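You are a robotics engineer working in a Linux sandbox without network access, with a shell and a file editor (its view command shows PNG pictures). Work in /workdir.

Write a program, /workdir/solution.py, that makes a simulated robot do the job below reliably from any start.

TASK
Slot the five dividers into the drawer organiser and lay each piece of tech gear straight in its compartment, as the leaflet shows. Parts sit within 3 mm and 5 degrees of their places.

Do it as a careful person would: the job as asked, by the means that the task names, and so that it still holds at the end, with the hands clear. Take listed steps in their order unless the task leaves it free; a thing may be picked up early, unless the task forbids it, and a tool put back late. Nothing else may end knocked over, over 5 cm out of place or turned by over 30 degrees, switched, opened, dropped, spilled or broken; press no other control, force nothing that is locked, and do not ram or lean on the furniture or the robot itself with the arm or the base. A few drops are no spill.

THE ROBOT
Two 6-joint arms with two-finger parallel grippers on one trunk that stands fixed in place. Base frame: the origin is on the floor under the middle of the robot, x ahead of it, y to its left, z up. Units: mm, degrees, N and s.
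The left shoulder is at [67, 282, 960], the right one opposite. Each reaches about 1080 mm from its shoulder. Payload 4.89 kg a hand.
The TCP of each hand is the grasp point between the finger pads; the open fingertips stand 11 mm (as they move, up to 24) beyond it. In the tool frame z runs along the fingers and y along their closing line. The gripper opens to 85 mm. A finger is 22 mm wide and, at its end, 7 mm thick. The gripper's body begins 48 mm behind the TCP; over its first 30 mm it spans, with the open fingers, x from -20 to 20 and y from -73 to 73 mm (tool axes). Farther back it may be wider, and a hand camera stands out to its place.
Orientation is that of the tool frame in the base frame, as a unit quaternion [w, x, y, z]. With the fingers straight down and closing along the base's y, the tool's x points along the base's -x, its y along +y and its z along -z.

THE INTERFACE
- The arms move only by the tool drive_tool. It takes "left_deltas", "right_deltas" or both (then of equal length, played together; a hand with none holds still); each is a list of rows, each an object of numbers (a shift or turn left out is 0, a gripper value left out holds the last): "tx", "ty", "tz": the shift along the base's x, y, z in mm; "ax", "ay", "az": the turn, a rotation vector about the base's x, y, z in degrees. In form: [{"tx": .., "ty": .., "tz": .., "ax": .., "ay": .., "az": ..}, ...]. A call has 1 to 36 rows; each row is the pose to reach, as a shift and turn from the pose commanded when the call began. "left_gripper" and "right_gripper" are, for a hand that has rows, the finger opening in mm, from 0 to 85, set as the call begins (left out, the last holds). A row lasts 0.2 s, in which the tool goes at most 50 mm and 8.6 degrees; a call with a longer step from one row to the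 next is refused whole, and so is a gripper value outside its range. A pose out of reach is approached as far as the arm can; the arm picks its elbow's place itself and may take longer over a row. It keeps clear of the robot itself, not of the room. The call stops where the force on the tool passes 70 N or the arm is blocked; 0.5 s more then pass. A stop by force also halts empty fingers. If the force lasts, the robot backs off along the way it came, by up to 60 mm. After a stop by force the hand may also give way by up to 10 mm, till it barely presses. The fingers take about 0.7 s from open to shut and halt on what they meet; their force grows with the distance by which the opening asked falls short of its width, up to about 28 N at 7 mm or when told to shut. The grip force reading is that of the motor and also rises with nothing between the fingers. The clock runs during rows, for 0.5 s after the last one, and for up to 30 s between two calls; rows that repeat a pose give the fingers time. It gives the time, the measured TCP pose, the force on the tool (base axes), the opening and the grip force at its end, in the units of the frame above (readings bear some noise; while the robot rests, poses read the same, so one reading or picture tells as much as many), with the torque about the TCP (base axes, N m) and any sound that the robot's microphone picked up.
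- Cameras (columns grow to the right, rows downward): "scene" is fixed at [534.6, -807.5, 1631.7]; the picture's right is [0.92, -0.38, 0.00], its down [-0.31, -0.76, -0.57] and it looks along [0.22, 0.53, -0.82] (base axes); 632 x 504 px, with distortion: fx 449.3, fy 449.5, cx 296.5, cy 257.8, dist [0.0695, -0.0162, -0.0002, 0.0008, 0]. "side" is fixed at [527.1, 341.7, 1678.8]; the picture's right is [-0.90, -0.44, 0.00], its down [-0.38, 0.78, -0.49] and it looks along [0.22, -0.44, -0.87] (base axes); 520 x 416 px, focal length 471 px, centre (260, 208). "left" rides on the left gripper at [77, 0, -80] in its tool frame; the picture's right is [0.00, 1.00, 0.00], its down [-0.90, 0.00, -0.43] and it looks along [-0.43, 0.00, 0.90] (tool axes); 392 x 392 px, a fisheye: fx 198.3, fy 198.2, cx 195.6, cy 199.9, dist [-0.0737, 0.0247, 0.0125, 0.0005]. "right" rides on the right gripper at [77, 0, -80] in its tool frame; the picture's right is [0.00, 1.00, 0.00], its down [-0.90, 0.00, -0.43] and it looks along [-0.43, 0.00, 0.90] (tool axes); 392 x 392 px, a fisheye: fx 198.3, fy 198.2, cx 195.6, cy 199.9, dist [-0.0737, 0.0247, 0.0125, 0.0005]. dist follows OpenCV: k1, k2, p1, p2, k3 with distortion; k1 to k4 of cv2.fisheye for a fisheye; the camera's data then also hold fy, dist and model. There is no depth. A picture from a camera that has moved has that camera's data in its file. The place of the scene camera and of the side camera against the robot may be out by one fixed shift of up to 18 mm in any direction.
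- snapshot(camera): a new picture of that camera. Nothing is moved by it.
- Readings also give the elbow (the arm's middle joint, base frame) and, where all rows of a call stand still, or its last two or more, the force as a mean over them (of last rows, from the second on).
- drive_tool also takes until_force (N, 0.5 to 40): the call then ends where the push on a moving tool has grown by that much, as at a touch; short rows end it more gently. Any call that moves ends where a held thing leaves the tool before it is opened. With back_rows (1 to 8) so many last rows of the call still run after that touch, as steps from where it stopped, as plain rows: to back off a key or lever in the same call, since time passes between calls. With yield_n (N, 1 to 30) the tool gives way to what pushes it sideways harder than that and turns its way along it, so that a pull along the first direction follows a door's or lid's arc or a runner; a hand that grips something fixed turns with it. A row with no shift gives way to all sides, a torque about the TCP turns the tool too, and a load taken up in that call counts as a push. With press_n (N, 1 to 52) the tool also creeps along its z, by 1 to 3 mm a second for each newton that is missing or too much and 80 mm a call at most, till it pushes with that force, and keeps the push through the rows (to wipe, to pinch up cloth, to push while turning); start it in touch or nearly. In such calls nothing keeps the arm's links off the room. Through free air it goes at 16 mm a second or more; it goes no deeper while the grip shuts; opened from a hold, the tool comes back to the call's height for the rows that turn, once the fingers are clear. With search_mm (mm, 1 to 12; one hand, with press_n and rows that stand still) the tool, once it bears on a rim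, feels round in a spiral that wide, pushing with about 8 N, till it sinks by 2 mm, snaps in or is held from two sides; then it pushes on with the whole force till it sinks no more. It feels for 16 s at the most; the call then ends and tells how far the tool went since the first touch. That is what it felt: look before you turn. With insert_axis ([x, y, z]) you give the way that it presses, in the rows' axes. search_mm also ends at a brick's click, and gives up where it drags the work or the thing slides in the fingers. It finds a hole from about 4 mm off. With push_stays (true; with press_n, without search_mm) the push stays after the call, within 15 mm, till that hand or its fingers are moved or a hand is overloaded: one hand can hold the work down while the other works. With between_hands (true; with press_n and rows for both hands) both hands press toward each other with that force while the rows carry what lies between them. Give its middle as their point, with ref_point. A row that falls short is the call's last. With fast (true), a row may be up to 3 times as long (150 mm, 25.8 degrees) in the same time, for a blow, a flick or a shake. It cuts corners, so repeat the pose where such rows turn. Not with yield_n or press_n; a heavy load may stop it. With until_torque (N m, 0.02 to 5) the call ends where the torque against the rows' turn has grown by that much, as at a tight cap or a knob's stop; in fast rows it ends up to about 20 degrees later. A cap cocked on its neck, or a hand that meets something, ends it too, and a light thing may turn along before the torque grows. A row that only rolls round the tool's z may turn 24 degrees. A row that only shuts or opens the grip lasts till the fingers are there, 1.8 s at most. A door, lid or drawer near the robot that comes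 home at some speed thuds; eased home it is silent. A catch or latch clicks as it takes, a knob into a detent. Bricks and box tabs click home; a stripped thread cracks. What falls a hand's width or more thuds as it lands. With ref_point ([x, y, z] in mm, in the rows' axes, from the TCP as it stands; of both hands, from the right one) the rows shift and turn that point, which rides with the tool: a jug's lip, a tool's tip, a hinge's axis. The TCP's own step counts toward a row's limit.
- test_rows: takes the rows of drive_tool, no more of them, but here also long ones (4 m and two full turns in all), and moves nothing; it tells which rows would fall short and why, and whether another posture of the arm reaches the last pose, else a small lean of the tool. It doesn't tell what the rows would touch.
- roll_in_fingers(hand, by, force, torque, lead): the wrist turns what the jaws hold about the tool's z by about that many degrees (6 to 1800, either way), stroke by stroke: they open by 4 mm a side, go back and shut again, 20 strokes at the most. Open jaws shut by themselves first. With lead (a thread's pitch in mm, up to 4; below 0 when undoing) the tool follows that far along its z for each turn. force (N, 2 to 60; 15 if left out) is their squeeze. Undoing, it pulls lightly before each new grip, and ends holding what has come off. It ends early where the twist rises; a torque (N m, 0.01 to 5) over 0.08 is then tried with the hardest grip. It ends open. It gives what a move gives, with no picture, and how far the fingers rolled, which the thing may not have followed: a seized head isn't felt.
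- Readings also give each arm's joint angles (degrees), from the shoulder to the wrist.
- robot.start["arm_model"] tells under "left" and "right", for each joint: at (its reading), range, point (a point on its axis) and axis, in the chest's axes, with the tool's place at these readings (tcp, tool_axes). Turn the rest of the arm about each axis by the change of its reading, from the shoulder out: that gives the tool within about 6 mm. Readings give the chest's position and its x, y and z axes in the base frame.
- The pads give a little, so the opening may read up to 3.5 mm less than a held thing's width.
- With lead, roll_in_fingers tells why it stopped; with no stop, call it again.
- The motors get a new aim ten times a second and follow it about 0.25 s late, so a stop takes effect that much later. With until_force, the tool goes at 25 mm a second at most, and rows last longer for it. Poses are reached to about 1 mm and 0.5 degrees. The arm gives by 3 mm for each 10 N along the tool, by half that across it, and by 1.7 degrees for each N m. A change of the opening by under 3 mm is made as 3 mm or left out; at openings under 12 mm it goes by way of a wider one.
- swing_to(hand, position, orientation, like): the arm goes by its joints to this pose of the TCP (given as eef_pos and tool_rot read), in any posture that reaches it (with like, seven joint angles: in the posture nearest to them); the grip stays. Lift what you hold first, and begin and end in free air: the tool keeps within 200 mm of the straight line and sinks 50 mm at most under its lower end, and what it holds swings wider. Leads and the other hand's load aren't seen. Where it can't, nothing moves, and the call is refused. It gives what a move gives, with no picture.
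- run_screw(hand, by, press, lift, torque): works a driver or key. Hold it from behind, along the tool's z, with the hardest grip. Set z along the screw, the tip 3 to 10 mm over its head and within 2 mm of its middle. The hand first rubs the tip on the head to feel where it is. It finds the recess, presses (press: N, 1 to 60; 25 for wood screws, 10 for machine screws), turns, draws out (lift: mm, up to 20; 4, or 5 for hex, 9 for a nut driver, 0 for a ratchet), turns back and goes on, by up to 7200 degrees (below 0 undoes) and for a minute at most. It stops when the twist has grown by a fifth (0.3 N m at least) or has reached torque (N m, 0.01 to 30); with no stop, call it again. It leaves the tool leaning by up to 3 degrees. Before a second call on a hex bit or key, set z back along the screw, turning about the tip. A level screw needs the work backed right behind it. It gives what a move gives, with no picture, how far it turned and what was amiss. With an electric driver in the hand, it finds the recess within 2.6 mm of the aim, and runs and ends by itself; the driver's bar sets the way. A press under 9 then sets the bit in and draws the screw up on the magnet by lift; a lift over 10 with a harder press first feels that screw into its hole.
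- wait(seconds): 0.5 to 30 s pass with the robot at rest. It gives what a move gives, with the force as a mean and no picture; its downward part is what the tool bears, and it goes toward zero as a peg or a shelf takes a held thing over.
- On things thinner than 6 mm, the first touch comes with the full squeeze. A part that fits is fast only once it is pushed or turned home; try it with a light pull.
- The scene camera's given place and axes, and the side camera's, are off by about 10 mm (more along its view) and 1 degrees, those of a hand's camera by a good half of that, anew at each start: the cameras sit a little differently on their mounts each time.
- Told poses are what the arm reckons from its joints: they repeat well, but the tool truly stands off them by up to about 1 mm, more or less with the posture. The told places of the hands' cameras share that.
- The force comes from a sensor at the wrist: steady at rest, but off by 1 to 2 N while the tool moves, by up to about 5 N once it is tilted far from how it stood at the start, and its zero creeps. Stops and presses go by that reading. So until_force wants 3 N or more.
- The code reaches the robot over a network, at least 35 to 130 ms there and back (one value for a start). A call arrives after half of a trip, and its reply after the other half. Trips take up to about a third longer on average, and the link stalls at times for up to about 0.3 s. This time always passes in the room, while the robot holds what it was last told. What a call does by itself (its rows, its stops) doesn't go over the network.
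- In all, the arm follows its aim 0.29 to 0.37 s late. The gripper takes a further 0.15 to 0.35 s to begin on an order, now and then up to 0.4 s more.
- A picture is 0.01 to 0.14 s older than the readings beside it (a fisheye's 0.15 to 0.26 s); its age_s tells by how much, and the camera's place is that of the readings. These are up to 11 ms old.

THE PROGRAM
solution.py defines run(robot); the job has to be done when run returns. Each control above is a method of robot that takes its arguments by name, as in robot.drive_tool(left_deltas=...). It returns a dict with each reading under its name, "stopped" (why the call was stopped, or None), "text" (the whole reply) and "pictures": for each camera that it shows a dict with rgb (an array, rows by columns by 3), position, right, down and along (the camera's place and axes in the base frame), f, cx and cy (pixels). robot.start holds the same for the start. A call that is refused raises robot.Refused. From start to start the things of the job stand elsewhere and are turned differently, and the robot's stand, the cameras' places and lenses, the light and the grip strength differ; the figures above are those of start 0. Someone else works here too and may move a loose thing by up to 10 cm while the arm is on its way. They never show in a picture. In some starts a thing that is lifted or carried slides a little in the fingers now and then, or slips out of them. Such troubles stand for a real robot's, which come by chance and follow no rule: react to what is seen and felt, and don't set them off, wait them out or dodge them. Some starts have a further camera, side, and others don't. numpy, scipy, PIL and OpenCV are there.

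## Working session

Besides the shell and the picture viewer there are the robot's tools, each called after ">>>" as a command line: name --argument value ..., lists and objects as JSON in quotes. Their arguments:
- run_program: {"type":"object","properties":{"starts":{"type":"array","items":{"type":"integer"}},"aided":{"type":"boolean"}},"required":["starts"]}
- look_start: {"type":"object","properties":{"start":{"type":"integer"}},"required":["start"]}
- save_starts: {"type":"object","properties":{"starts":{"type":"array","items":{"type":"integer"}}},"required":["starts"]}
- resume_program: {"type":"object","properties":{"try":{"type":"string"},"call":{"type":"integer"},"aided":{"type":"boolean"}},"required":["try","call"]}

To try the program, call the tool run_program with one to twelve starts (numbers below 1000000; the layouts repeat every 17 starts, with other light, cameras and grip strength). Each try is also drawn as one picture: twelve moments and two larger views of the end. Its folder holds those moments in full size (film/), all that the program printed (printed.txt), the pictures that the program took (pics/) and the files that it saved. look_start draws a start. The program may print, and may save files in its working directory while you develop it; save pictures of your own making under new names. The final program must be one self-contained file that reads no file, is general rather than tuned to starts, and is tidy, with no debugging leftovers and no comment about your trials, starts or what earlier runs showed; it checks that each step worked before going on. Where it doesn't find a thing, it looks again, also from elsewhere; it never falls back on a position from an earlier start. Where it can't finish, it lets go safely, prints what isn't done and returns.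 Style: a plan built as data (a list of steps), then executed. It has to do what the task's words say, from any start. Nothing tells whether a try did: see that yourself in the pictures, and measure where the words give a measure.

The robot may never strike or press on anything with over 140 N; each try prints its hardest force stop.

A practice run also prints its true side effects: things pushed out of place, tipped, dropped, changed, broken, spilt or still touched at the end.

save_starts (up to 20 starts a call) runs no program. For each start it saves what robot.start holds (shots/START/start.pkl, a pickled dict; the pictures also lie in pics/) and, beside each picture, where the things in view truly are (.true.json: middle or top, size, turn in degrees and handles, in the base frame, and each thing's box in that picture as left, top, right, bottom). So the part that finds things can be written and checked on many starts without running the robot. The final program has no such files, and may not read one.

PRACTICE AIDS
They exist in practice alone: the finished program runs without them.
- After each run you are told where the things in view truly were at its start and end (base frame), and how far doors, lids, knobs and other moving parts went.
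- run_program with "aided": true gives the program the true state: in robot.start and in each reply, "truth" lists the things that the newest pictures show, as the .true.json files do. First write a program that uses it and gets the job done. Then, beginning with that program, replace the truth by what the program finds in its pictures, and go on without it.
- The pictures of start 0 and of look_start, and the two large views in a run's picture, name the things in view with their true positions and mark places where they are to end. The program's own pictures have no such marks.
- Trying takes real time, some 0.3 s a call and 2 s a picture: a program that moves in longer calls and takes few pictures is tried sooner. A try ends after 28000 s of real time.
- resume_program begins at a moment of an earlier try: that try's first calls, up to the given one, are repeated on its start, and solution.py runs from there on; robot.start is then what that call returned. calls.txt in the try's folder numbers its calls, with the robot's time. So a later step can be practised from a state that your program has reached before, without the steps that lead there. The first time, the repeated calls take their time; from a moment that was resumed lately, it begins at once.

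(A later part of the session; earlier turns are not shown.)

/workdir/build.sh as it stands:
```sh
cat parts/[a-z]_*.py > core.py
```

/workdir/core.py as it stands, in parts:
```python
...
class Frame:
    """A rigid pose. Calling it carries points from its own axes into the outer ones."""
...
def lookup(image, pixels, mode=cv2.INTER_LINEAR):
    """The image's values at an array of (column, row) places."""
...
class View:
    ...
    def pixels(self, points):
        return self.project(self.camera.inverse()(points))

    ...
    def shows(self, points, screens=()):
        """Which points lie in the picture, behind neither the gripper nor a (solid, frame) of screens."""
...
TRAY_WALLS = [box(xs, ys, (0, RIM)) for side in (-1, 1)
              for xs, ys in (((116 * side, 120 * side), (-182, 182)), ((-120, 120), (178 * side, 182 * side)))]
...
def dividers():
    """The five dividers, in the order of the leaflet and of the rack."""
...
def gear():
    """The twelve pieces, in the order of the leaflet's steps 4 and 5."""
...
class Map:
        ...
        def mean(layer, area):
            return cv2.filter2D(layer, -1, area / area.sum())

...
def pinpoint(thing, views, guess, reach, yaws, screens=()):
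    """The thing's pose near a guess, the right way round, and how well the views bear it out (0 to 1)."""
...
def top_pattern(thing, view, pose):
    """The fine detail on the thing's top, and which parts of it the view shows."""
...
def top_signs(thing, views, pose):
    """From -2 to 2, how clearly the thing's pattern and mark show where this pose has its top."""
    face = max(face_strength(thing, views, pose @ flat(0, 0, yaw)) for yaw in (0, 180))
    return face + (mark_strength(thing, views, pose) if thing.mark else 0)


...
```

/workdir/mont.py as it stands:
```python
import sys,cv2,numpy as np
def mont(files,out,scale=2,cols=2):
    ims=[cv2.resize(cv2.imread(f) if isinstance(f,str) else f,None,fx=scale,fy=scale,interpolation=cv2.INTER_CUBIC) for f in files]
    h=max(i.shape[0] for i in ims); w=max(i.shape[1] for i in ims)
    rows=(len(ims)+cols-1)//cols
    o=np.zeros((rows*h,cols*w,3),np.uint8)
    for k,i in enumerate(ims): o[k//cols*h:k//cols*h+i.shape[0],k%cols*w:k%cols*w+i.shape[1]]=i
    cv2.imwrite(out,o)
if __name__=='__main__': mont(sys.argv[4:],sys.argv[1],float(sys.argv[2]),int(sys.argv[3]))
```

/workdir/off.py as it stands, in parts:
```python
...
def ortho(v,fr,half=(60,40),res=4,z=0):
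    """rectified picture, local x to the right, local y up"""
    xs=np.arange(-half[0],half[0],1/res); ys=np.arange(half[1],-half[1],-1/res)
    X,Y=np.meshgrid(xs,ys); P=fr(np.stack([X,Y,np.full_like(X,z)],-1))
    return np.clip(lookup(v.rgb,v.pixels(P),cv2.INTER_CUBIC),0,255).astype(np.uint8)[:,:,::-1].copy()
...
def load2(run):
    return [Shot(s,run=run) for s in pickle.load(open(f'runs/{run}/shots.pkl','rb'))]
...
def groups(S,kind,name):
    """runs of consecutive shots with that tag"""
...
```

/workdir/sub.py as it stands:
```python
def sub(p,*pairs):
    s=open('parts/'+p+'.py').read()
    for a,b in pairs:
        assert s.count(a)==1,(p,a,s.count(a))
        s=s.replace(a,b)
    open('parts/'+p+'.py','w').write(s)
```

```bash
cd /workdir && cat t37.py; echo ------; cat t32.py; echo ------; cat dev.py; echo -----; cat devrun.py; cat dev.sh final.sh
```

```text
from off import *
import sys
G={t.name:t for t in gear()}
ims=[]
for run in sys.argv[1:]:
    S=load2(run)
    for name in [t.name for t in G.values() if t.mark]:
        th=G[name]; out=[]
        for kind in ('top','check'):
            for g in groups(S,kind,name):
                if 'pose' not in g[-1]: continue
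                pose=Frame(*g[-1]['pose']); vs=[s['view'] for s in g]
                f=pose@flat(0,0,th.period/2)
                out.append(f"{kind[0]}{len(vs)} {mark_strength(th,vs,pose):.2f}/{mark_strength(th,vs,f):.2f}")
                if name=='power bank' and len(ims)<18: ims.append(ortho(vs[0],pose,(60,36),3,24))
        print(run,f'{name:14s}',' '.join(out))
while len(ims)%3: ims.append(0*ims[0])
cv2.imwrite('v1.png',np.vstack([np.hstack(ims[k:k+3]) for k in range(0,len(ims),3)]))
------
from off import *
import sys,os
G={t.name:t for t in gear()+dividers()}
F={k:v[2:-2,2:-2] for k,v in pickle.load(open('faces.pkl','rb')).items()}
def make(g,skip=1):
    for s in g:
        a=FakeArm(s['hand']); a.mount=Frame(*s['mount']); a.tray=Frame(*s['tray']); s['view']=view_shot(s,a)
    s=g[-1]; th=G[s['tag'][5:]]; tray=Frame(*s['tray'])
    th.face=F.get((s['run'],th.name),F.get(('015_start4',th.name),F.get(('015_start2',th.name))))
    J=Table.__new__(Table); J.dividers=[t for t in G.values() if t.crest]; J.gear=[t for t in G.values() if not t.crest]
    for t in G.values(): t.pose=None
    for n,p,R in s['world']: G[n].pose=Frame(p,R)
    th.pose=None; J.tray=tray; J.rack=Frame(*s['rack']); J.leaflet=Frame(*s['leaflet'])
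    V=[s['view'] for s in g[skip:]]
    t2,sh=settle(TRAY,V,search(TRAY,V,tray,60,4,range(-9,10,3)))
    if sh>.5 and np.linalg.norm(t2.p-tray.p)>5: J.shift_tray(t2)
    return J,th,V,Frame(*s['at']).at_height(tray.p[2]).p,(truth_of(s,th) if th.name in KEY or th.crest else None)
def cases():
    D=[(g,1) for g in pickle.load(open('drops.pkl','rb'))]
    if os.path.exists('drops2.pkl'): D+=[(g,0) for g in pickle.load(open('drops2.pkl','rb'))]
    return D
if __name__=='__main__':
    D=cases()
    for k in map(int,sys.argv[1:]):
        J,th,V,c,t=make([dict(s) for s in D[k][0]],D[k][1]); t0=time.time()
        pose,merit=J.likeliest(th,V,c)
        e=np.linalg.norm(pose(th.middle-[3*(th.name=='tripod'),0,0])-(t['centre'] if t else c))
        print(k,th.name,round(time.time()-t0),t and (np.int32(t['centre']-c).tolist(),t.get('tilt'),t['yaw']),f"merit {merit:.2f} e{e:.0f} t{np.degrees(np.arccos(pose.R[2,2])):.0f} y{pose.yaw:.0f}",flush=True)
        cv2.imwrite(f'v/h{k}.png',draw(V[0],[(th.shape,pose)],2,(pose(th.middle),55)))
------
import numpy as np, pickle, os
from scipy.spatial.transform import Rotation as Rot
DOWN=Rot.from_quat([0,1,0,0])
def rq(q): return Rot.from_quat([q[1],q[2],q[3],q[0]])
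def ori(yaw=0,pitch=0,roll=0):
    # pitch>0: fingers point forward (+x) when yaw=0
    return Rot.from_euler('z',yaw,degrees=True)*Rot.from_euler('y',-pitch,degrees=True)*Rot.from_euler('x',roll,degrees=True)*DOWN
class D:
    def __init__(s,robot): s.r=robot; s.last=robot.start; s.shots=[]
    def pose(s,h): return np.array(s.last[h+'_eef_pos'],float), rq(s.last[h+'_tool_rot'])
    def go(s,h,p,R=None,grip=None,step=40,hold=0,**kw):
        p0,R0=s.pose(h); R=R0 if R is None else R
        dp=np.array(p,float)-p0; dr=(R*R0.inv()).as_rotvec(degrees=True)
        n=int(max(1,np.ceil(np.linalg.norm(dp)/step),np.ceil(np.linalg.norm(dr)/8)))
        rows=[dict(zip(('tx','ty','tz','ax','ay','az'),map(float,np.r_[dp,dr]*(i+1)/n))) for i in range(n)]
        rows+=[rows[-1]]*hold
        a={h+'_deltas':rows}
        if grip is not None: a[h+'_gripper']=grip
        s.last=s.r.drive_tool(**a,**kw)
        p1,R1=s.pose(h)
        print(h,'go',np.round(p,1),'err',np.round(p1-p,2),np.round((R1*R.inv()).as_rotvec(degrees=True),2),s.last['stopped'],'F',s.last[h+'_force'],'w',s.last[h+'_gripper_width'],list(s.last['pictures']))
        return s.last
    def snap(s,c,tag=''):
        r=s.r.snapshot(camera=c)
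        s.shots.append(dict(cam=c,tag=tag,pic=r['pictures'][c],read={k:v for k,v in s.last.items() if k!='pictures'},snap={k:v for k,v in r.items() if k!='pictures'}))
        return r
    def save(s,n='shots.pkl'): pickle.dump(s.shots,open(n,'wb'))
-----
"""dev wrapper: logs, tags, view metadata, forced drops for testing the recovery"""
import core, pickle, numpy as np, traceback, time, json, os
np.set_printoptions(suppress=True, linewidth=200)
STATE=dict(tag='',t=0,truth=None,calls=0); SHOTS=[]
def LOG(*a,level=1): print(f"[{STATE['calls']}]",*a,file=open('log.txt' if level==1 else 'log2.txt','a'))
KEY={'green carton':'green','white carton':'white','mouse':'mouse','battery case':'orange','phone clamp':'clamp','card safe':'yellow','action camera':'camera','power bank':'purple','tripod':'tripod','microphone':'shotgun'}
def TRUE(thing,near):
    key=KEY.get(thing.name) or thing.name[:-2]
    c=[t for t in STATE['truth'] or [] if key in t['name'] and (thing.name in KEY or thing.crest)]
    return min(c,key=lambda t:np.linalg.norm(t['centre']-near)) if c else None
def ERR(thing,pose,limit=None):
    c=pose([-3*(thing.name=='tripod'),0,thing.size[2]/2]); t=TRUE(thing,c)
    if not t: return None
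    e=((t['centre']-c)@pose.R).round(1); y=core.wrap(t['yaw']-pose.yaw,thing.period if thing.name!='action camera' else 180)
    if limit: return f"{thing.name} {e} {y:.0f}" if np.abs(e).max()>limit or abs(y)>limit else 0
    return f"{e} {y:.0f}"+(f" tilt {t['tilt']} vs {np.degrees(np.arccos(np.clip(pose.R[2,2],-1,1))):.0f}" if t.get('tilt') else '')
def MISS(thing):
    o=[t for t in STATE['truth'] or [] if 'organiser' in t['name']]
    if not o: return None
    return ERR(thing,core.flat(*o[0]['centre'][:2],STATE['job'].tray.yaw,740)@thing.place)
def TAG(t): STATE['tag']=t
def NOTE(**k): SHOTS[-1].update(k)
core.LOG,core.TAG,core.NOTE,core.ERR,core.MISS=LOG,TAG,NOTE,ERR,MISS
class Spy:
    def __init__(s,r): s.r=r; s.start=r.start; s.Refused=r.Refused; STATE['truth']=r.start.get('truth')
    def __getattr__(s,n):
        f=getattr(s.r,n)
        def g(*a,**k):
            rep=f(*a,**k); STATE['calls']+=1; STATE['t']=rep.get('t',STATE['t'])
            if rep.get('truth'): STATE['truth']=rep['truth']
            if n=='snapshot': STATE['pic']=rep['pictures'][k['camera']]; STATE['ptruth']=rep.get('truth')
            if rep.get('stopped') and "row's line" not in rep['stopped']: LOG('   STOP',rep['stopped'][:200])
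            for l in rep.get('text','').split('\n'):
                if any(w in l.lower() for w in ('sound','heard','short')) and 'divider' not in l: LOG('   TEXT',l[:200])
            return rep
        return g
_look=core.Arm.look
def look(a,tray):
    v=_look(a,tray)
    SHOTS.append(dict(hand=a.name,tag=STATE['tag'],call=STATE['calls'],pic=STATE['pic'],p=a.pose.p,R=a.pose.R,w=a.opening,truth=STATE['ptruth'],mount=(a.mount.p,a.mount.R),bias=(a.bias.p,a.bias.R),tray=(tray.p,tray.R) if tray else None))
    return v
core.Arm.look=look
_init=core.Table.__init__
def init(job,robot): _init(job,robot); STATE['job']=job
core.Table.__init__=init
CFG=json.load(open('/workdir/chaos.json')) if os.path.exists('/workdir/chaos.json') else {}
RNG=np.random.default_rng()
def chaos(real):
  def f(job,thing,goal):
    """test only: lets go of the thing somewhere on the way"""
    n=STATE.setdefault('drops',{}); grasp=job.held; arm=grasp.arm
    if n.get(thing.name,0)<CFG.get('each',1) and RNG.random()<CFG.get('dividers' if thing.crest else 'gear',0):
        n[thing.name]=n.get(thing.name,0)+1
        if thing.crest and RNG.random()<CFG.get('gap',0):
            x=RNG.uniform(124,152)-job.tray.inverse()((arm.aim@grasp.hold.inverse()).p)[0]; x=min(x,0)
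            up=arm.aim.shifted(5*core.UP); arm.go(up); LOG('  CHAOS gap drop',round(x))
            arm.load=None; arm.go(up.shifted((x+4)*job.tray.R[:,0])); arm.drive([up.shifted((x-k)*job.tray.R[:,0]) for k in (-4,-3,-2,0,3,6,9)],grasp.width+14)
            raise core.Setback('it slipped out of the fingers')
        end=(goal@grasp.hold).shifted(52*core.UP); start=arm.aim.at_height(end.p[2]); rows=arm.line(start,end,.7)
        k=int(len(rows)*min(1.0,RNG.uniform(CFG.get('from',0.15),CFG.get('to',1.1)))); k=max(k,1)
        job.travel(arm,rows[k-1]); LOG('  CHAOS drop at',k,'of',len(rows))
        arm.load=None
        arm.drive(rows[k:k+2]+[rows[min(k+1,len(rows)-1)]]*5,min(85,grasp.width+22))
        raise core.Setback('it slipped out of the fingers')
    return real(job,thing,goal)
  return f
core.Job.set_down=chaos(core.Job.set_down); core.Job.slot_in=chaos(core.Job.slot_in)
def run(robot,main=None):
    t=time.process_time()
    try: (main or core.run)(Spy(robot))
    except Exception: print(traceback.format_exc()); LOG(traceback.format_exc())
    LOG('end, cpu',round(time.process_time()-t),'pictures',len(SHOTS),'t',STATE['t'])
    pickle.dump(SHOTS,open('shots.pkl','wb'))
#!/bin/sh
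sh build.sh
printf "import sys; sys.path.insert(0,'/workdir')\nfrom ${1:-devrun} import run\n" > solution.py
#!/bin/sh
sh build.sh
grep -v -E '^\s*(LOG|TAG|NOTE)\(' core.py > solution.py
python -c "import ast,sys; s=open('solution.py').read(); ast.parse(s); assert not any(w in s for w in ('LOG','TAG(','NOTE(','ERR(','MISS(')); print(len(s.splitlines()),'lines')"
python -m pyflakes solution.py 2>/dev/null
```

```bash
cd /workdir && cat off.py; cat L.sh; cat ev.py; ls runs | tail -30
```

```text
"""offline helpers"""
from core import *
import core
core.LOG=lambda *a,**k: None
import pickle,json,glob,time
from mont import mont
class FakeArm:
    def __init__(s,name='right'): s.name=name; s.mount=Frame(); s.pose=Frame(); s.opening=85; s.bias=Frame(); s.tray=None
def view_file(f,arm=None,opening=85):
    arm=arm or FakeArm()
    d=json.load(open(f[:-4]+'.json')); d['rgb']=cv2.imread(f)[:,:,::-1].copy()
    v=View(d,arm,arm.tray); v.tool=v.told@CAMERA_IN_TOOL.inverse(); v.opening=opening
    return v
def view_shot(s,arm):
    arm.pose=Frame(s['p'],s['R']); arm.opening=s['w']; arm.bias=Frame(*s.get('bias',())); v=View(s['pic'],arm,arm.tray); v.arm=arm; return v
def draw(v,things,scale=3,crop=None,screens=()):
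    im=cv2.resize(np.clip(v.rgb,0,255).astype(np.uint8)[:,:,::-1],None,fx=scale,fy=scale,interpolation=cv2.INTER_CUBIC)
    for k,(sh,fr) in enumerate(things):
        _,px,_,_=v.edges(sh,v.camera.inverse()@fr,screens)
        for p in px: cv2.circle(im,tuple(((p+.5)*scale*16-8).astype(int).tolist()),12,[(0,0,255),(0,255,0),(255,0,0),(0,255,255),(255,0,255)][k%5],-1,cv2.LINE_AA,4)
    if crop is not None:
        c=(v.pixels(np.array(crop[0],float))*scale).astype(int); r=int(crop[1]*scale)
        im=cv2.copyMakeBorder(im,1500,1500,1500,1500,cv2.BORDER_CONSTANT)[c[1]+1500-r:c[1]+1500+r,c[0]+1500-r:c[0]+1500+r]
    return im
def load(run):
    S=pickle.load(open(f'runs/{run}/shots.pkl','rb')); arms={}
    for s in S:
        a=arms.setdefault(s['hand'],FakeArm(s['hand'])); a.mount=Frame(*s['mount']); a.tray=Frame(*s['tray'])
        s['view']=view_shot(s,a)
    return S
def bgr(v): return np.clip(v.rgb,0,255).astype(np.uint8)[:,:,::-1]
def ortho(v,fr,half=(60,40),res=4,z=0):
    """rectified picture, local x to the right, local y up"""
    xs=np.arange(-half[0],half[0],1/res); ys=np.arange(half[1],-half[1],-1/res)
    X,Y=np.meshgrid(xs,ys); P=fr(np.stack([X,Y,np.full_like(X,z)],-1))
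    return np.clip(lookup(v.rgb,v.pixels(P),cv2.INTER_CUBIC),0,255).astype(np.uint8)[:,:,::-1].copy()
RUNS=['008_start1','008_start3','009_start0','009_start7','009_start8','009_start11','009_start14']
def tpose(s,key):
    t=[t for t in s['truth'] if key in t['name']][0]
    return flat(*t['centre'][:2],t['yaw'],s['tray'][0][2]),t['size']
def grid(im,half,res):
    for x in range(-int(half[0])//10*10,int(half[0]),10):
        for y in range(-int(half[1])//10*10,int(half[1]),10):
            cv2.circle(im,(int((x+half[0])*res),int((half[1]-y)*res)),2 if x==0 and y==0 else 1,(0,255,255),-1)
    return im
KEY={'green carton':'green','white carton':'white','mouse':'mouse','battery case':'orange','phone clamp':'clamp','card safe':'yellow','action camera':'camera','power bank':'purple','tripod':'tripod','microphone':'shotgun'}
class Shot(dict):
    def __missing__(s,k):
        if k!='view': raise KeyError(k)
        a=FakeArm(s['hand']); a.mount=Frame(*s['mount']); a.tray=Frame(*s['tray']) if s['tray'] else None
        s['view']=view_shot(s,a); return s['view']
def load2(run):
    return [Shot(s,run=run) for s in pickle.load(open(f'runs/{run}/shots.pkl','rb'))]
def truth_of(s,th,near=None):
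    key=KEY.get(th.name) or th.name[:-2]; c=[t for t in s['truth'] or [] if key in t['name']]
    if not c: return None
    return min(c,key=lambda t:np.linalg.norm(t['centre']-(s['p'] if near is None else near)))
def true_frame(t,th,z=None):
    return flat(*t['centre'][:2],t['yaw'],t['foot_top_z'][0] if z is None else z)@flat(3*(th.name=='tripod'),0)
def groups(S,kind,name):
    """runs of consecutive shots with that tag"""
    out=[]; last=-9
    for k,s in enumerate(S):
        if s['tag']==f'{kind} {name}':
            if k!=last+1: out.append([])
            out[-1].append(s); s['k']=k; last=k
    return out
#!/bin/sh
# usage: L.sh run from to
cut -c1-${W:-170} runs/$1/log.txt | awk -F'[][]' -v a=${2:-0} -v b=${3:-99999} '$2>=a && $2<=b' | sed 's/  */ /g; s/\[ /[/g; s/ \]/]/g; s/\.0,/,/g' | grep -v -E "${X:-^$}"
"""end errors from the last truth of each run's shots"""
from off import *
import sys
for run in sys.argv[1:]:
    S=pickle.load(open(f'runs/{run}/shots.pkl','rb')); last={}
    out=[]
    for th in gear():
        if th.name not in KEY: continue
        for s in S[::-1]:
            t=truth_of(s,th); o=[q for q in s['truth'] or [] if 'organiser' in q['name']]
            if t and o: break
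        else: continue
        tray=flat(*o[0]['centre'][:2],Frame(*s['tray']).yaw,740)
        e=(tray@th.place).inverse()@true_frame(t,th,744)
        out.append(f"{th.name.split()[-1][:6]} {np.hypot(*e.p[:2]):.1f}/{abs(wrap(e.yaw,th.period)):.0f}")
    print(run,' '.join(out))
023_start13
024_start13
025_start13
026_start13
027_start13
028_start13
029_start1
030_start1
031_start1
032_start1
033_start1
034_start1
035_start1
036_start1
037_start1
038_start1
038_start10
038_start12
038_start16
039_start3
039_start7
040_start2
040_start5
040_start9
041_start11
041_start6
041_start9
042_start13
042_start14
042_start6
```

```bash
cd /workdir && cat > t40.py <<'E'
from off import *
import sys
G={t.name:t for t in gear()}
def raw(thing,view,pose):
    middle, run, aside, weights = map(np.array, thing.mark)
    lines = middle + np.linspace(-1, 1, 9)[:, None] * run + np.array([0, -1, 1])[:, None, None] * aside
    if not view.shows(pose(lines[0])).all(): return None
    return (lookup(view.rgb, view.pixels(pose(lines))).mean(1) @ weights)@[1,-.5,-.5]
for run in sys.argv[1:]:
    S=load2(run)
    for name in ('charger','earbud case','power bank'):
        th=G[name]; out=[]
        for kind in ('top','check'):
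            for g in groups(S,kind,name):
                if 'pose' not in g[-1]: continue
                pose=Frame(*g[-1]['pose']); vs=[s['view'] for s in g][-7:]
                pose,b=pinpoint(th,vs,pose,6,(-4,0,4))
                out.append(f"{kind[0]}@{g[-1]['call']} b{b:.2f} "+','.join(f"{(raw(th,v,pose) or 0):.0f}" for v in vs))
        print(run,f'{name:12s}',' | '.join(out),flush=True)
E
python t40.py 038_start1 038_start10 038_start12 038_start16 039_start3 039_start7 040_start2 040_start5 2>&1 | cut -c1-420
```

```text
038_start1 charger      t@362 b0.98 158 | c@377 b1.00 165,157 | c@597 b0.98 155,168
038_start1 earbud case  t@422 b0.79 24 | c@439 b0.79 33,22 | c@630 b0.81 35,18
038_start1 power bank   t@461 b0.75 19 | t@480 b0.86 26 | c@497 b0.87 29,46 | c@641 b0.88 28,59
038_start10 charger      t@385 b0.94 168 | c@418 b0.94 160,157,148,140,152,162,128 | c@683 b0.93 137,153
038_start10 earbud case  t@476 b0.76 39 | c@493 b0.68 24,23 | c@699 b0.43 -1,0
038_start10 power bank   t@550 b0.90 61 | t@562 b0.73 37 | c@596 b0.70 63,75,52,54,59,53,45 | c@710 b0.44 35,32
038_start12 charger      t@365 b1.00 184 | c@381 b0.97 182,197 | c@629 b0.93 183,179
038_start12 earbud case  t@473 b0.81 38 | c@489 b0.88 37,45 | c@646 b0.87 42,36
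038_start12 power bank   t@511 b0.75 58 | c@528 b0.85 33,50 | c@657 b0.82 32,39
038_start16 charger      t@374 b0.95 166 | c@390 b0.96 188,180 | c@647 b0.94 178,184
038_start16 earbud case  t@431 b0.81 47 | c@448 b0.84 45,28 | c@662 b0.80 44,24
038_start16 power bank   t@517 b0.57 47 | t@529 b0.98 55 | c@545 b0.82 34,53 | c@673 b0.86 43,73
039_start3 charger      t@438 b0.98 150 | c@473 b0.94 185,184 | c@778 b0.96 182,173
039_start3 earbud case  t@536 b0.85 60 | t@557 b0.89 62 | c@575 b0.94 56,40 | c@794 b0.91 56,34
039_start3 power bank   t@596 b0.93 38 | c@614 b0.72 34,26 | c@805 b0.87 34,40
039_start7 charger      t@468 b0.54 151 | t@486 b0.77 164 | c@501 b0.93 149,158 | c@780 b0.87 144,164
039_start7 earbud case  t@544 b0.91 35 | c@563 b0.74 26,35 | c@821 b0.78 25,20
039_start7 power bank   t@603 b0.81 26 | t@625 b0.89 32 | c@642 b0.88 37,39 | c@850 b0.81 41,16
040_start2 charger      t@437 b0.97 138 | c@506 b0.57 -0,-1,0,-0,0,0,0 | c@522 b0.56 1,1 | c@813 b0.57 0,0,0,-0,0,0,-0 | c@844 b0.57 -0,-0,0,-0,-0,0,0 | c@862 b0.50 0,0
040_start2 earbud case  t@585 b0.81 47 | t@623 b0.93 72 | c@640 b0.71 45,32 | c@880 b0.78 44,26
040_start2 power bank   t@674 b0.79 41 | c@709 b0.61 57,65 | c@891 b0.72 50,63
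040_start5 charger      t@416 b1.00 158 | c@449 b0.93 148,150 | c@725 b0.94 151,143
040_start5 earbud case  t@496 b0.93 40 | c@512 b0.79 37,27 | c@757 b0.81 36,19
040_start5 power bank   t@570 b0.92 47 | t@592 b0.73 52 | c@625 b0.79 26,45,24,34,42,49,31 | c@768 b0.79 30,54
```

```bash
cd /workdir && W=200 X="closed False|hover|tray |narrow|release|over|shifts|down|rack|TRAY" ./L.sh 040_start2 430 560; grep -E "^\[457\]" runs/040_start2/log2.txt | sort -k2 -r | head -14
```

```text
[434] check 2 [-0.5 0.] -0.2 0.96 truth [-0.3 -0.5 0.] -0
[437] sight [0.3 0.7 0.] -0.6 0.97 0.73 truth None
[437] charger [('left', 44, [-37, 0, -0, 0.0], [0, 0, 35.4])] cost 0.4 to [0. 32. 4.] [0. 0. 1.]
[443] CHAOS drop at 7 of 9
[444] SETBACK it slipped out of the fingers
[457] hunt [732. -171. 740.] -> [6.1 16.7 22.] [-0. -0. 1.] 1 merit 1.24 truth None
[457] charger [('left', 47.9, [1, -16, -0, 0.0], [0, 3.4, 47.5])] cost 9.4 to [0. 32. 4.] [0. 0. 1.]
[489] check 2 [0.3 3.4] 0.7 0.54 truth None
[506] check 7 [0.4 3.6] -89.6 0.57 truth None
[506] charger [('right', 32, [2, 0, -0, 0.0], [0, 0, 35.4])] cost 6.1 to [0. 32. 4.] [0. 0. 1.]
[522] check 2 [-1.1 -0.6] 0.4 0.56 truth None
[527] sight [0.1 0.4 0.] -1.4 0.8 0.46 truth [0.4 0.7 -0.5] -1
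[527] phone clamp [('left', 47.8, [-90, -20, -8, 0.0], [4.2, 1.6, 31.2])] cost 5.4 to [-75. 32. 4.] [0. 0. 1.]
[545] check 2 [-0.3 0.1] 0.2 0.66 truth [-1.4 -0.5 -0.5] -0
[550] sight [0.2 0.7 0.] 0.3 1.0 0.86 truth [-0.3 -0.1 -0.5] 0
[550] card safe [('right', 46, [84, 20, -2, 0.0], [-4.2, 0, 29.6])] cost 2.1 to [75. -32. 4.] [0. 0. 1.]
[556] CHAOS drop at 14 of 20
[557] SETBACK it slipped out of the fingers
[457]        1.16 share 0.83 fill 0.81 marks 0.01 unreal 0.00 [ 739. -187.  762.] [-0. -0.  1.] 1 True
[457]        1.15 share 0.82 fill 0.81 marks 0.01 unreal 0.00 [ 739. -187.  762.] [0. 0. 1.] -179 True
[457]        1.15 share 0.82 fill 0.81 marks 0.01 unreal 0.00 [ 739. -187.  762.] [-0. -0.  1.] 1 True
[457]        1.15 share 0.81 fill 0.81 marks 0.01 unreal 0.00 [ 739. -187.  762.] [-0. -0.  1.] 1 True
[457]        1.14 share 0.80 fill 0.81 marks 0.02 unreal 0.00 [ 739. -186.  763.] [0.   0.02 1.  ] -180 False
[457]        1.14 share 0.80 fill 0.81 marks 0.02 unreal 0.00 [ 739. -186.  763.] [0.   0.02 1.  ] -180 False
[457]        1.14 share 0.80 fill 0.81 marks 0.02 unreal 0.00 [ 739. -186.  763.] [-0.   -0.02  1.  ] 0 False
[457]        1.14 share 0.80 fill 0.81 marks 0.02 unreal 0.00 [ 739. -186.  763.] [-0.   -0.02  1.  ] 0 False
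[457]        1.13 share 0.84 fill 0.81 marks -0.03 unreal 0.00 [ 739. -186.  762.] [ 0.  0. -1.] -89 True
[457]        1.13 share 0.83 fill 0.81 marks -0.03 unreal 0.00 [ 739. -186.  762.] [-0. -0. -1.] 91 True
[457]        1.13 share 0.80 fill 0.81 marks 0.01 unreal 0.00 [ 739. -186.  763.] [-0.   -0.02  1.  ] 0 False
[457]        1.13 share 0.79 fill 0.81 marks 0.02 unreal 0.00 [ 739. -186.  763.] [0.   0.02 1.  ] -180 False
[457]        1.13 share 0.79 fill 0.81 marks 0.01 unreal 0.00 [ 739. -186.  763.] [0.   0.02 1.  ] -180 False
[457]        1.12 share 0.80 fill 0.81 marks -0.01 unreal 0.00 [ 739. -186.  763.] [-0.    0.02  1.  ] 1 False
```

```bash
cd /workdir && cat t39.py; W=200 X="closed False|hover|narrow|release|over|shifts|down|rack" ./L.sh 038_start10 680 740
```

```text
from off import *
import sys,collections
R=collections.defaultdict(list)
def corr(thing,views,pose):
    out=[]
    for detail, shown in (top_pattern(thing, view, pose) for view in views):
        if shown.mean() > 0.6:
            powers = [np.mean(shown * a * b) for a, b in ((detail, thing.face), (detail,) * 2, (thing.face,) * 2)]
            out.append(powers[0] / np.sqrt(powers[1] * powers[2] + 0.01))
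    return max(out,default=np.nan)
for run in sys.argv[1:]:
    S=load2(run)
    for th in gear():
        T=[g for g in groups(S,'top',th.name) if 'pose' in g[0]]
        if not T: continue
        th.face=np.multiply(*top_pattern(th,T[0][0]['view'],Frame(*T[0][0]['pose'])))
        R[th.name+' power'].append(np.sqrt((th.face**2).mean()))
        for g in T[1:]+groups(S,'check',th.name):
            g=[s for s in g]; n=[k for k,s in enumerate(g) if 'pose' in s]
            if not n: continue
            vs=[s['view'] for s in g[:n[0]+1]]; pose=Frame(*g[n[0]]['pose'])
            pose=pinpoint(th,vs,pose,6,(-4,0,4))[0] if g[0]['tag'][0]=='c' else pose
            R[th.name].append(max(corr(th,vs,pose@flat(0,0,y)) for y in (0,180)))
    for s in S: s.pop('view',None)
for k,v in R.items(): print(f'{k:22s}',np.sort(np.round(v,2))[:9],'median',np.median(v).round(2),len(v))
[683] tray [0.1 -0.3 0.] 0.11 0.95
[683] check 2 [-0.7 -0.3] -0.7 0.93 truth None
[688] tray [0.2 0.5 0.] -0.22 0.9
[688] check 2 [-0.1 -0.1] 0.6 0.71 truth [-0.2 0.4 -0.5] 0
[694] tray [-0.1 0.1 0.] -0.03 0.98
[694] check 2 [0.3 -0.8] 0.2 0.9 truth [-0.7 -0.4 -0.5] 0
[699] tray [-0.1 -0.7 0.] 0.17 0.88
[699] check 2 [-0.9 0.3] 0.1 0.64 truth None
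[704] tray [0. 0.2 0.] -0.03 0.99
[704] check 2 [1.1 -0.6] 0.1 0.77 truth [0.2 -0.5 0.] 0
[710] tray [-0.2 -0.5 0.] 0.0 0.98
[710] check 2 [-0.5 1.1] 0.9 0.45 truth [-1.5 -0.2 0.] 0
[716] tray [0.2 -0.5 0.] -0.01 0.98
[716] check 2 [0.2 0.9] -0.6 0.87 truth [1. 0.8 0.] -1
[722] tray [-0.2 -0.3 0.] -0.01 0.96
[722] check 2 [-1.5 0.9] 0.4 0.84 truth [-0.5 -0.2 -0.5] 0
[740] tray [0.3 -0.1 0.] -0.01 0.9
[740] check 7 [-1.5 0.6] 0.3 0.86 truth [-0.5 -0.2 -0.5] 0
```

```bash
cd /workdir && python - <<'E'
from sub import sub
sub('e_hunting',("""            powers = [np.mean(shown * a * b) for a, b in ((detail, thing.face), (detail,) * 2, (thing.face,) * 2)]
            strengths.append(powers[0] / np.sqrt(powers[1] * powers[2] + 0.01))
""","""            both, seen, known = (np.mean(shown * a * b) for a, b in ((detail, thing.face), (detail,) * 2, (thing.face,) * 2))
            strengths.append(both / np.sqrt(max(seen, known / 10) * known + 0.01))
"""))
E
sh build.sh
cat > t41.py <<'E'
from off import *
import sys,collections
R=collections.defaultdict(list)
for run in sys.argv[1:]:
    S=load2(run)
    for th in gear():
        T=[g for g in groups(S,'top',th.name) if 'pose' in g[0]]
        if not T: continue
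        face=np.multiply(*top_pattern(th,T[0][0]['view'],Frame(*T[0][0]['pose'])))
        R[th.name+' std'].append((round(face.std(),1),''))
        th.face=face if face.std()>1.8 else None
        for g in T[1:]+groups(S,'check',th.name):
            g=[s for s in g]; n=[k for k,s in enumerate(g) if 'pose' in s]
            if not n: continue
            vs=[s['view'] for s in g[:n[0]+1]]; pose=Frame(*g[n[0]]['pose'])
            if g[0]['tag'][0]=='c':
                pose=pinpoint(th,vs,pose,6,(-4,0,4),[(w,vs[0].tray) for w in TRAY_WALLS]+[(d.bulk,vs[0].tray@d.place) for d in dividers()])[0]
            R[th.name].append((round(top_signs(th,vs,pose),2),f"{run[2:3]}s{run[9:]}@{g[0]['call']}"))
    for s in S: s.pop('view',None)
for k,v in R.items(): print(f'{k:18s}',' '.join(f"{a}{'('+b+')' if b and a<0.3 else ''}" for a,b in sorted(v)[:8]),'median',np.median([a for a,b in v]).round(2),len(v))
E
python t41.py 038_start1 038_start10 038_start12 038_start16 039_start3 039_start7 040_start2 040_start5 2>&1 | cut -c1-260
```

```text
green carton std   9.5 10.300000190734863 14.0 14.5 14.800000190734863 15.100000381469727 16.100000381469727 16.700000762939453 median 14.65 8
green carton       0.9800000190734863 0.9800000190734863 0.9800000190734863 0.9800000190734863 0.9900000095367432 0.9900000095367432 0.9900000095367432 0.9900000095367432 median 0.99 17
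white carton std   0.800000011920929 1.7999999523162842 3.0 3.5999999046325684 3.700000047683716 3.9000000953674316 4.5 5.199999809265137 median 3.65 8
white carton       -0.7799999713897705(9s7@722) 0(0s2@356) 0(0s2@776) 0(8s1@296) 0(8s1@560) 0.9200000166893005 0.9200000166893005 0.9300000071525574 median 0.95 17
mouse std          14.199999809265137 14.5 14.800000190734863 16.0 16.0 16.100000381469727 16.799999237060547 16.899999618530273 median 16.0 8
mouse              1.56 1.66 1.66 1.75 1.75 1.77 1.77 1.78 median 1.79 17
battery case std   5.5 6.300000190734863 6.5 6.699999809265137 7.5 7.599999904632568 8.899999618530273 9.0 median 7.1 8
battery case       -0.9200000166893005(9s7@436) -0.8500000238418579(9s7@462) -0.8299999833106995(9s7@752) 0.9700000286102295 0.9700000286102295 0.9700000286102295 0.9700000286102295 0.9800000190734863 median 0.99 19
charger std        36.70000076293945 37.20000076293945 38.20000076293945 38.400001525878906 41.099998474121094 41.5 45.0 47.20000076293945 median 39.75 8
charger            -0.87(0s2@486) -0.86(0s2@825) -0.86(0s2@859) -0.85(0s2@792) -0.83(0s2@519) 1.99 1.99 1.99 median 1.99 20
phone clamp std    11.899999618530273 12.800000190734863 14.800000190734863 15.0 16.5 17.600000381469727 19.700000762939453 20.0 median 15.75 8
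phone clamp        0.41999998688697815 0.5699999928474426 0.6200000047683716 0.6299999952316284 0.6800000071525574 0.7400000095367432 0.800000011920929 0.800000011920929 median 0.8 15
card safe std      6.199999809265137 6.5 6.599999904632568 6.599999904632568 7.300000190734863 7.5 8.399999618530273 8.899999618530273 median 6.95 8
card safe          0.8899999856948853 0.9300000071525574 0.9599999785423279 0.9700000286102295 0.9800000190734863 0.9800000190734863 0.9800000190734863 0.9800000190734863 median 0.98 17
earbud case std    6.099999904632568 6.400000095367432 6.800000190734863 6.900000095367432 6.900000095367432 7.099999904632568 7.099999904632568 8.100000381469727 median 6.9 8
earbud case        0.95 1.64 1.69 1.73 1.75 1.77 1.8 1.83 median 1.86 18
action camera std  9.600000381469727 10.399999618530273 10.399999618530273 10.600000381469727 11.399999618530273 11.600000381469727 12.899999618530273 14.399999618530273 median 11.0 8
action camera      0.32 0.34 0.66 0.77 1.8 1.83 1.84 1.88 median 1.93 19
power bank std     2.0 2.0999999046325684 3.0 3.4000000953674316 4.199999809265137 4.300000190734863 4.5 4.800000190734863 median 3.8 8
power bank         1.02 1.12 1.59 1.59 1.73 1.73 1.76 1.79 median 1.83 21
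tripod std         10.600000381469727 10.699999809265137 10.899999618530273 11.399999618530273 11.699999809265137 11.800000190734863 11.899999618530273 16.0 median 11.55 8
tripod             0.75 0.76 0.8 0.81 1.0 1.08 1.09 1.12 median 1.23 18
microphone std     10.300000190734863 10.5 10.800000190734863 11.5 11.800000190734863 12.100000381469727 12.899999618530273 13.800000190734863 median 11.65 8
microphone         1.81 1.85 1.85 1.85 1.88 1.88 1.88 1.89 median 1.9 17
```

```bash
cd /workdir && cat > t38.py <<'E'
from off import *
th={t.name:t for t in gear()}['white carton']
rows=[]
for run in ['039_start7','039_start3','038_start10','040_start5']:
    S=load2(run); ims=[]
    for g in groups(S,'top',th.name)[:1]+groups(S,'check',th.name):
        n=[k for k,s in enumerate(g) if 'pose' in s]
        pose=Frame(*g[n[0]]['pose'])
        for s in g[:2]:
            im=ortho(s['view'],pose,(55,22),3,24); ims.append(im)
            print(run,s['call'],im[50:80,60:270].mean((0,1)).round(),im[50:80,60:270].min((0,1)))
    ims=(ims+[0*ims[0]]*5)[:5]
    rows.append(np.hstack(ims))
cv2.imwrite('v1.png',np.vstack(rows))
E
python t38.py
```

```text
039_start7 358 [250. 243. 233.] [211 200 190]
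039_start7 372 [252. 248. 237.] [208 197 186]
039_start7 375 [248. 241. 231.] [183 171 162]
039_start7 722 [253. 253. 254.] [245 246 245]
039_start7 725 [254. 254. 254.] [247 245 247]
039_start3 321 [219. 215. 218.] [161 154 156]
039_start3 354 [234. 229. 232.] [177 168 170]
039_start3 357 [244. 239. 242.] [180 170 173]
039_start3 721 [227. 233. 240.] [159 160 167]
039_start3 724 [198. 203. 210.] [128 128 136]
038_start10 307 [225. 233. 239.] [165 169 175]
038_start10 320 [215. 222. 229.] [164 168 175]
038_start10 323 [209. 217. 224.] [146 149 154]
038_start10 643 [240. 240. 239.] [212 208 208]
038_start10 646 [223. 224. 224.] [187 185 184]
040_start5 322 [251. 246. 237.] [214 202 196]
040_start5 335 [247. 238. 227.] [208 194 182]
040_start5 338 [245. 236. 225.] [210 198 187]
040_start5 687 [226. 216. 205.] [181 166 159]
040_start5 690 [229. 219. 208.] [188 173 164]
```

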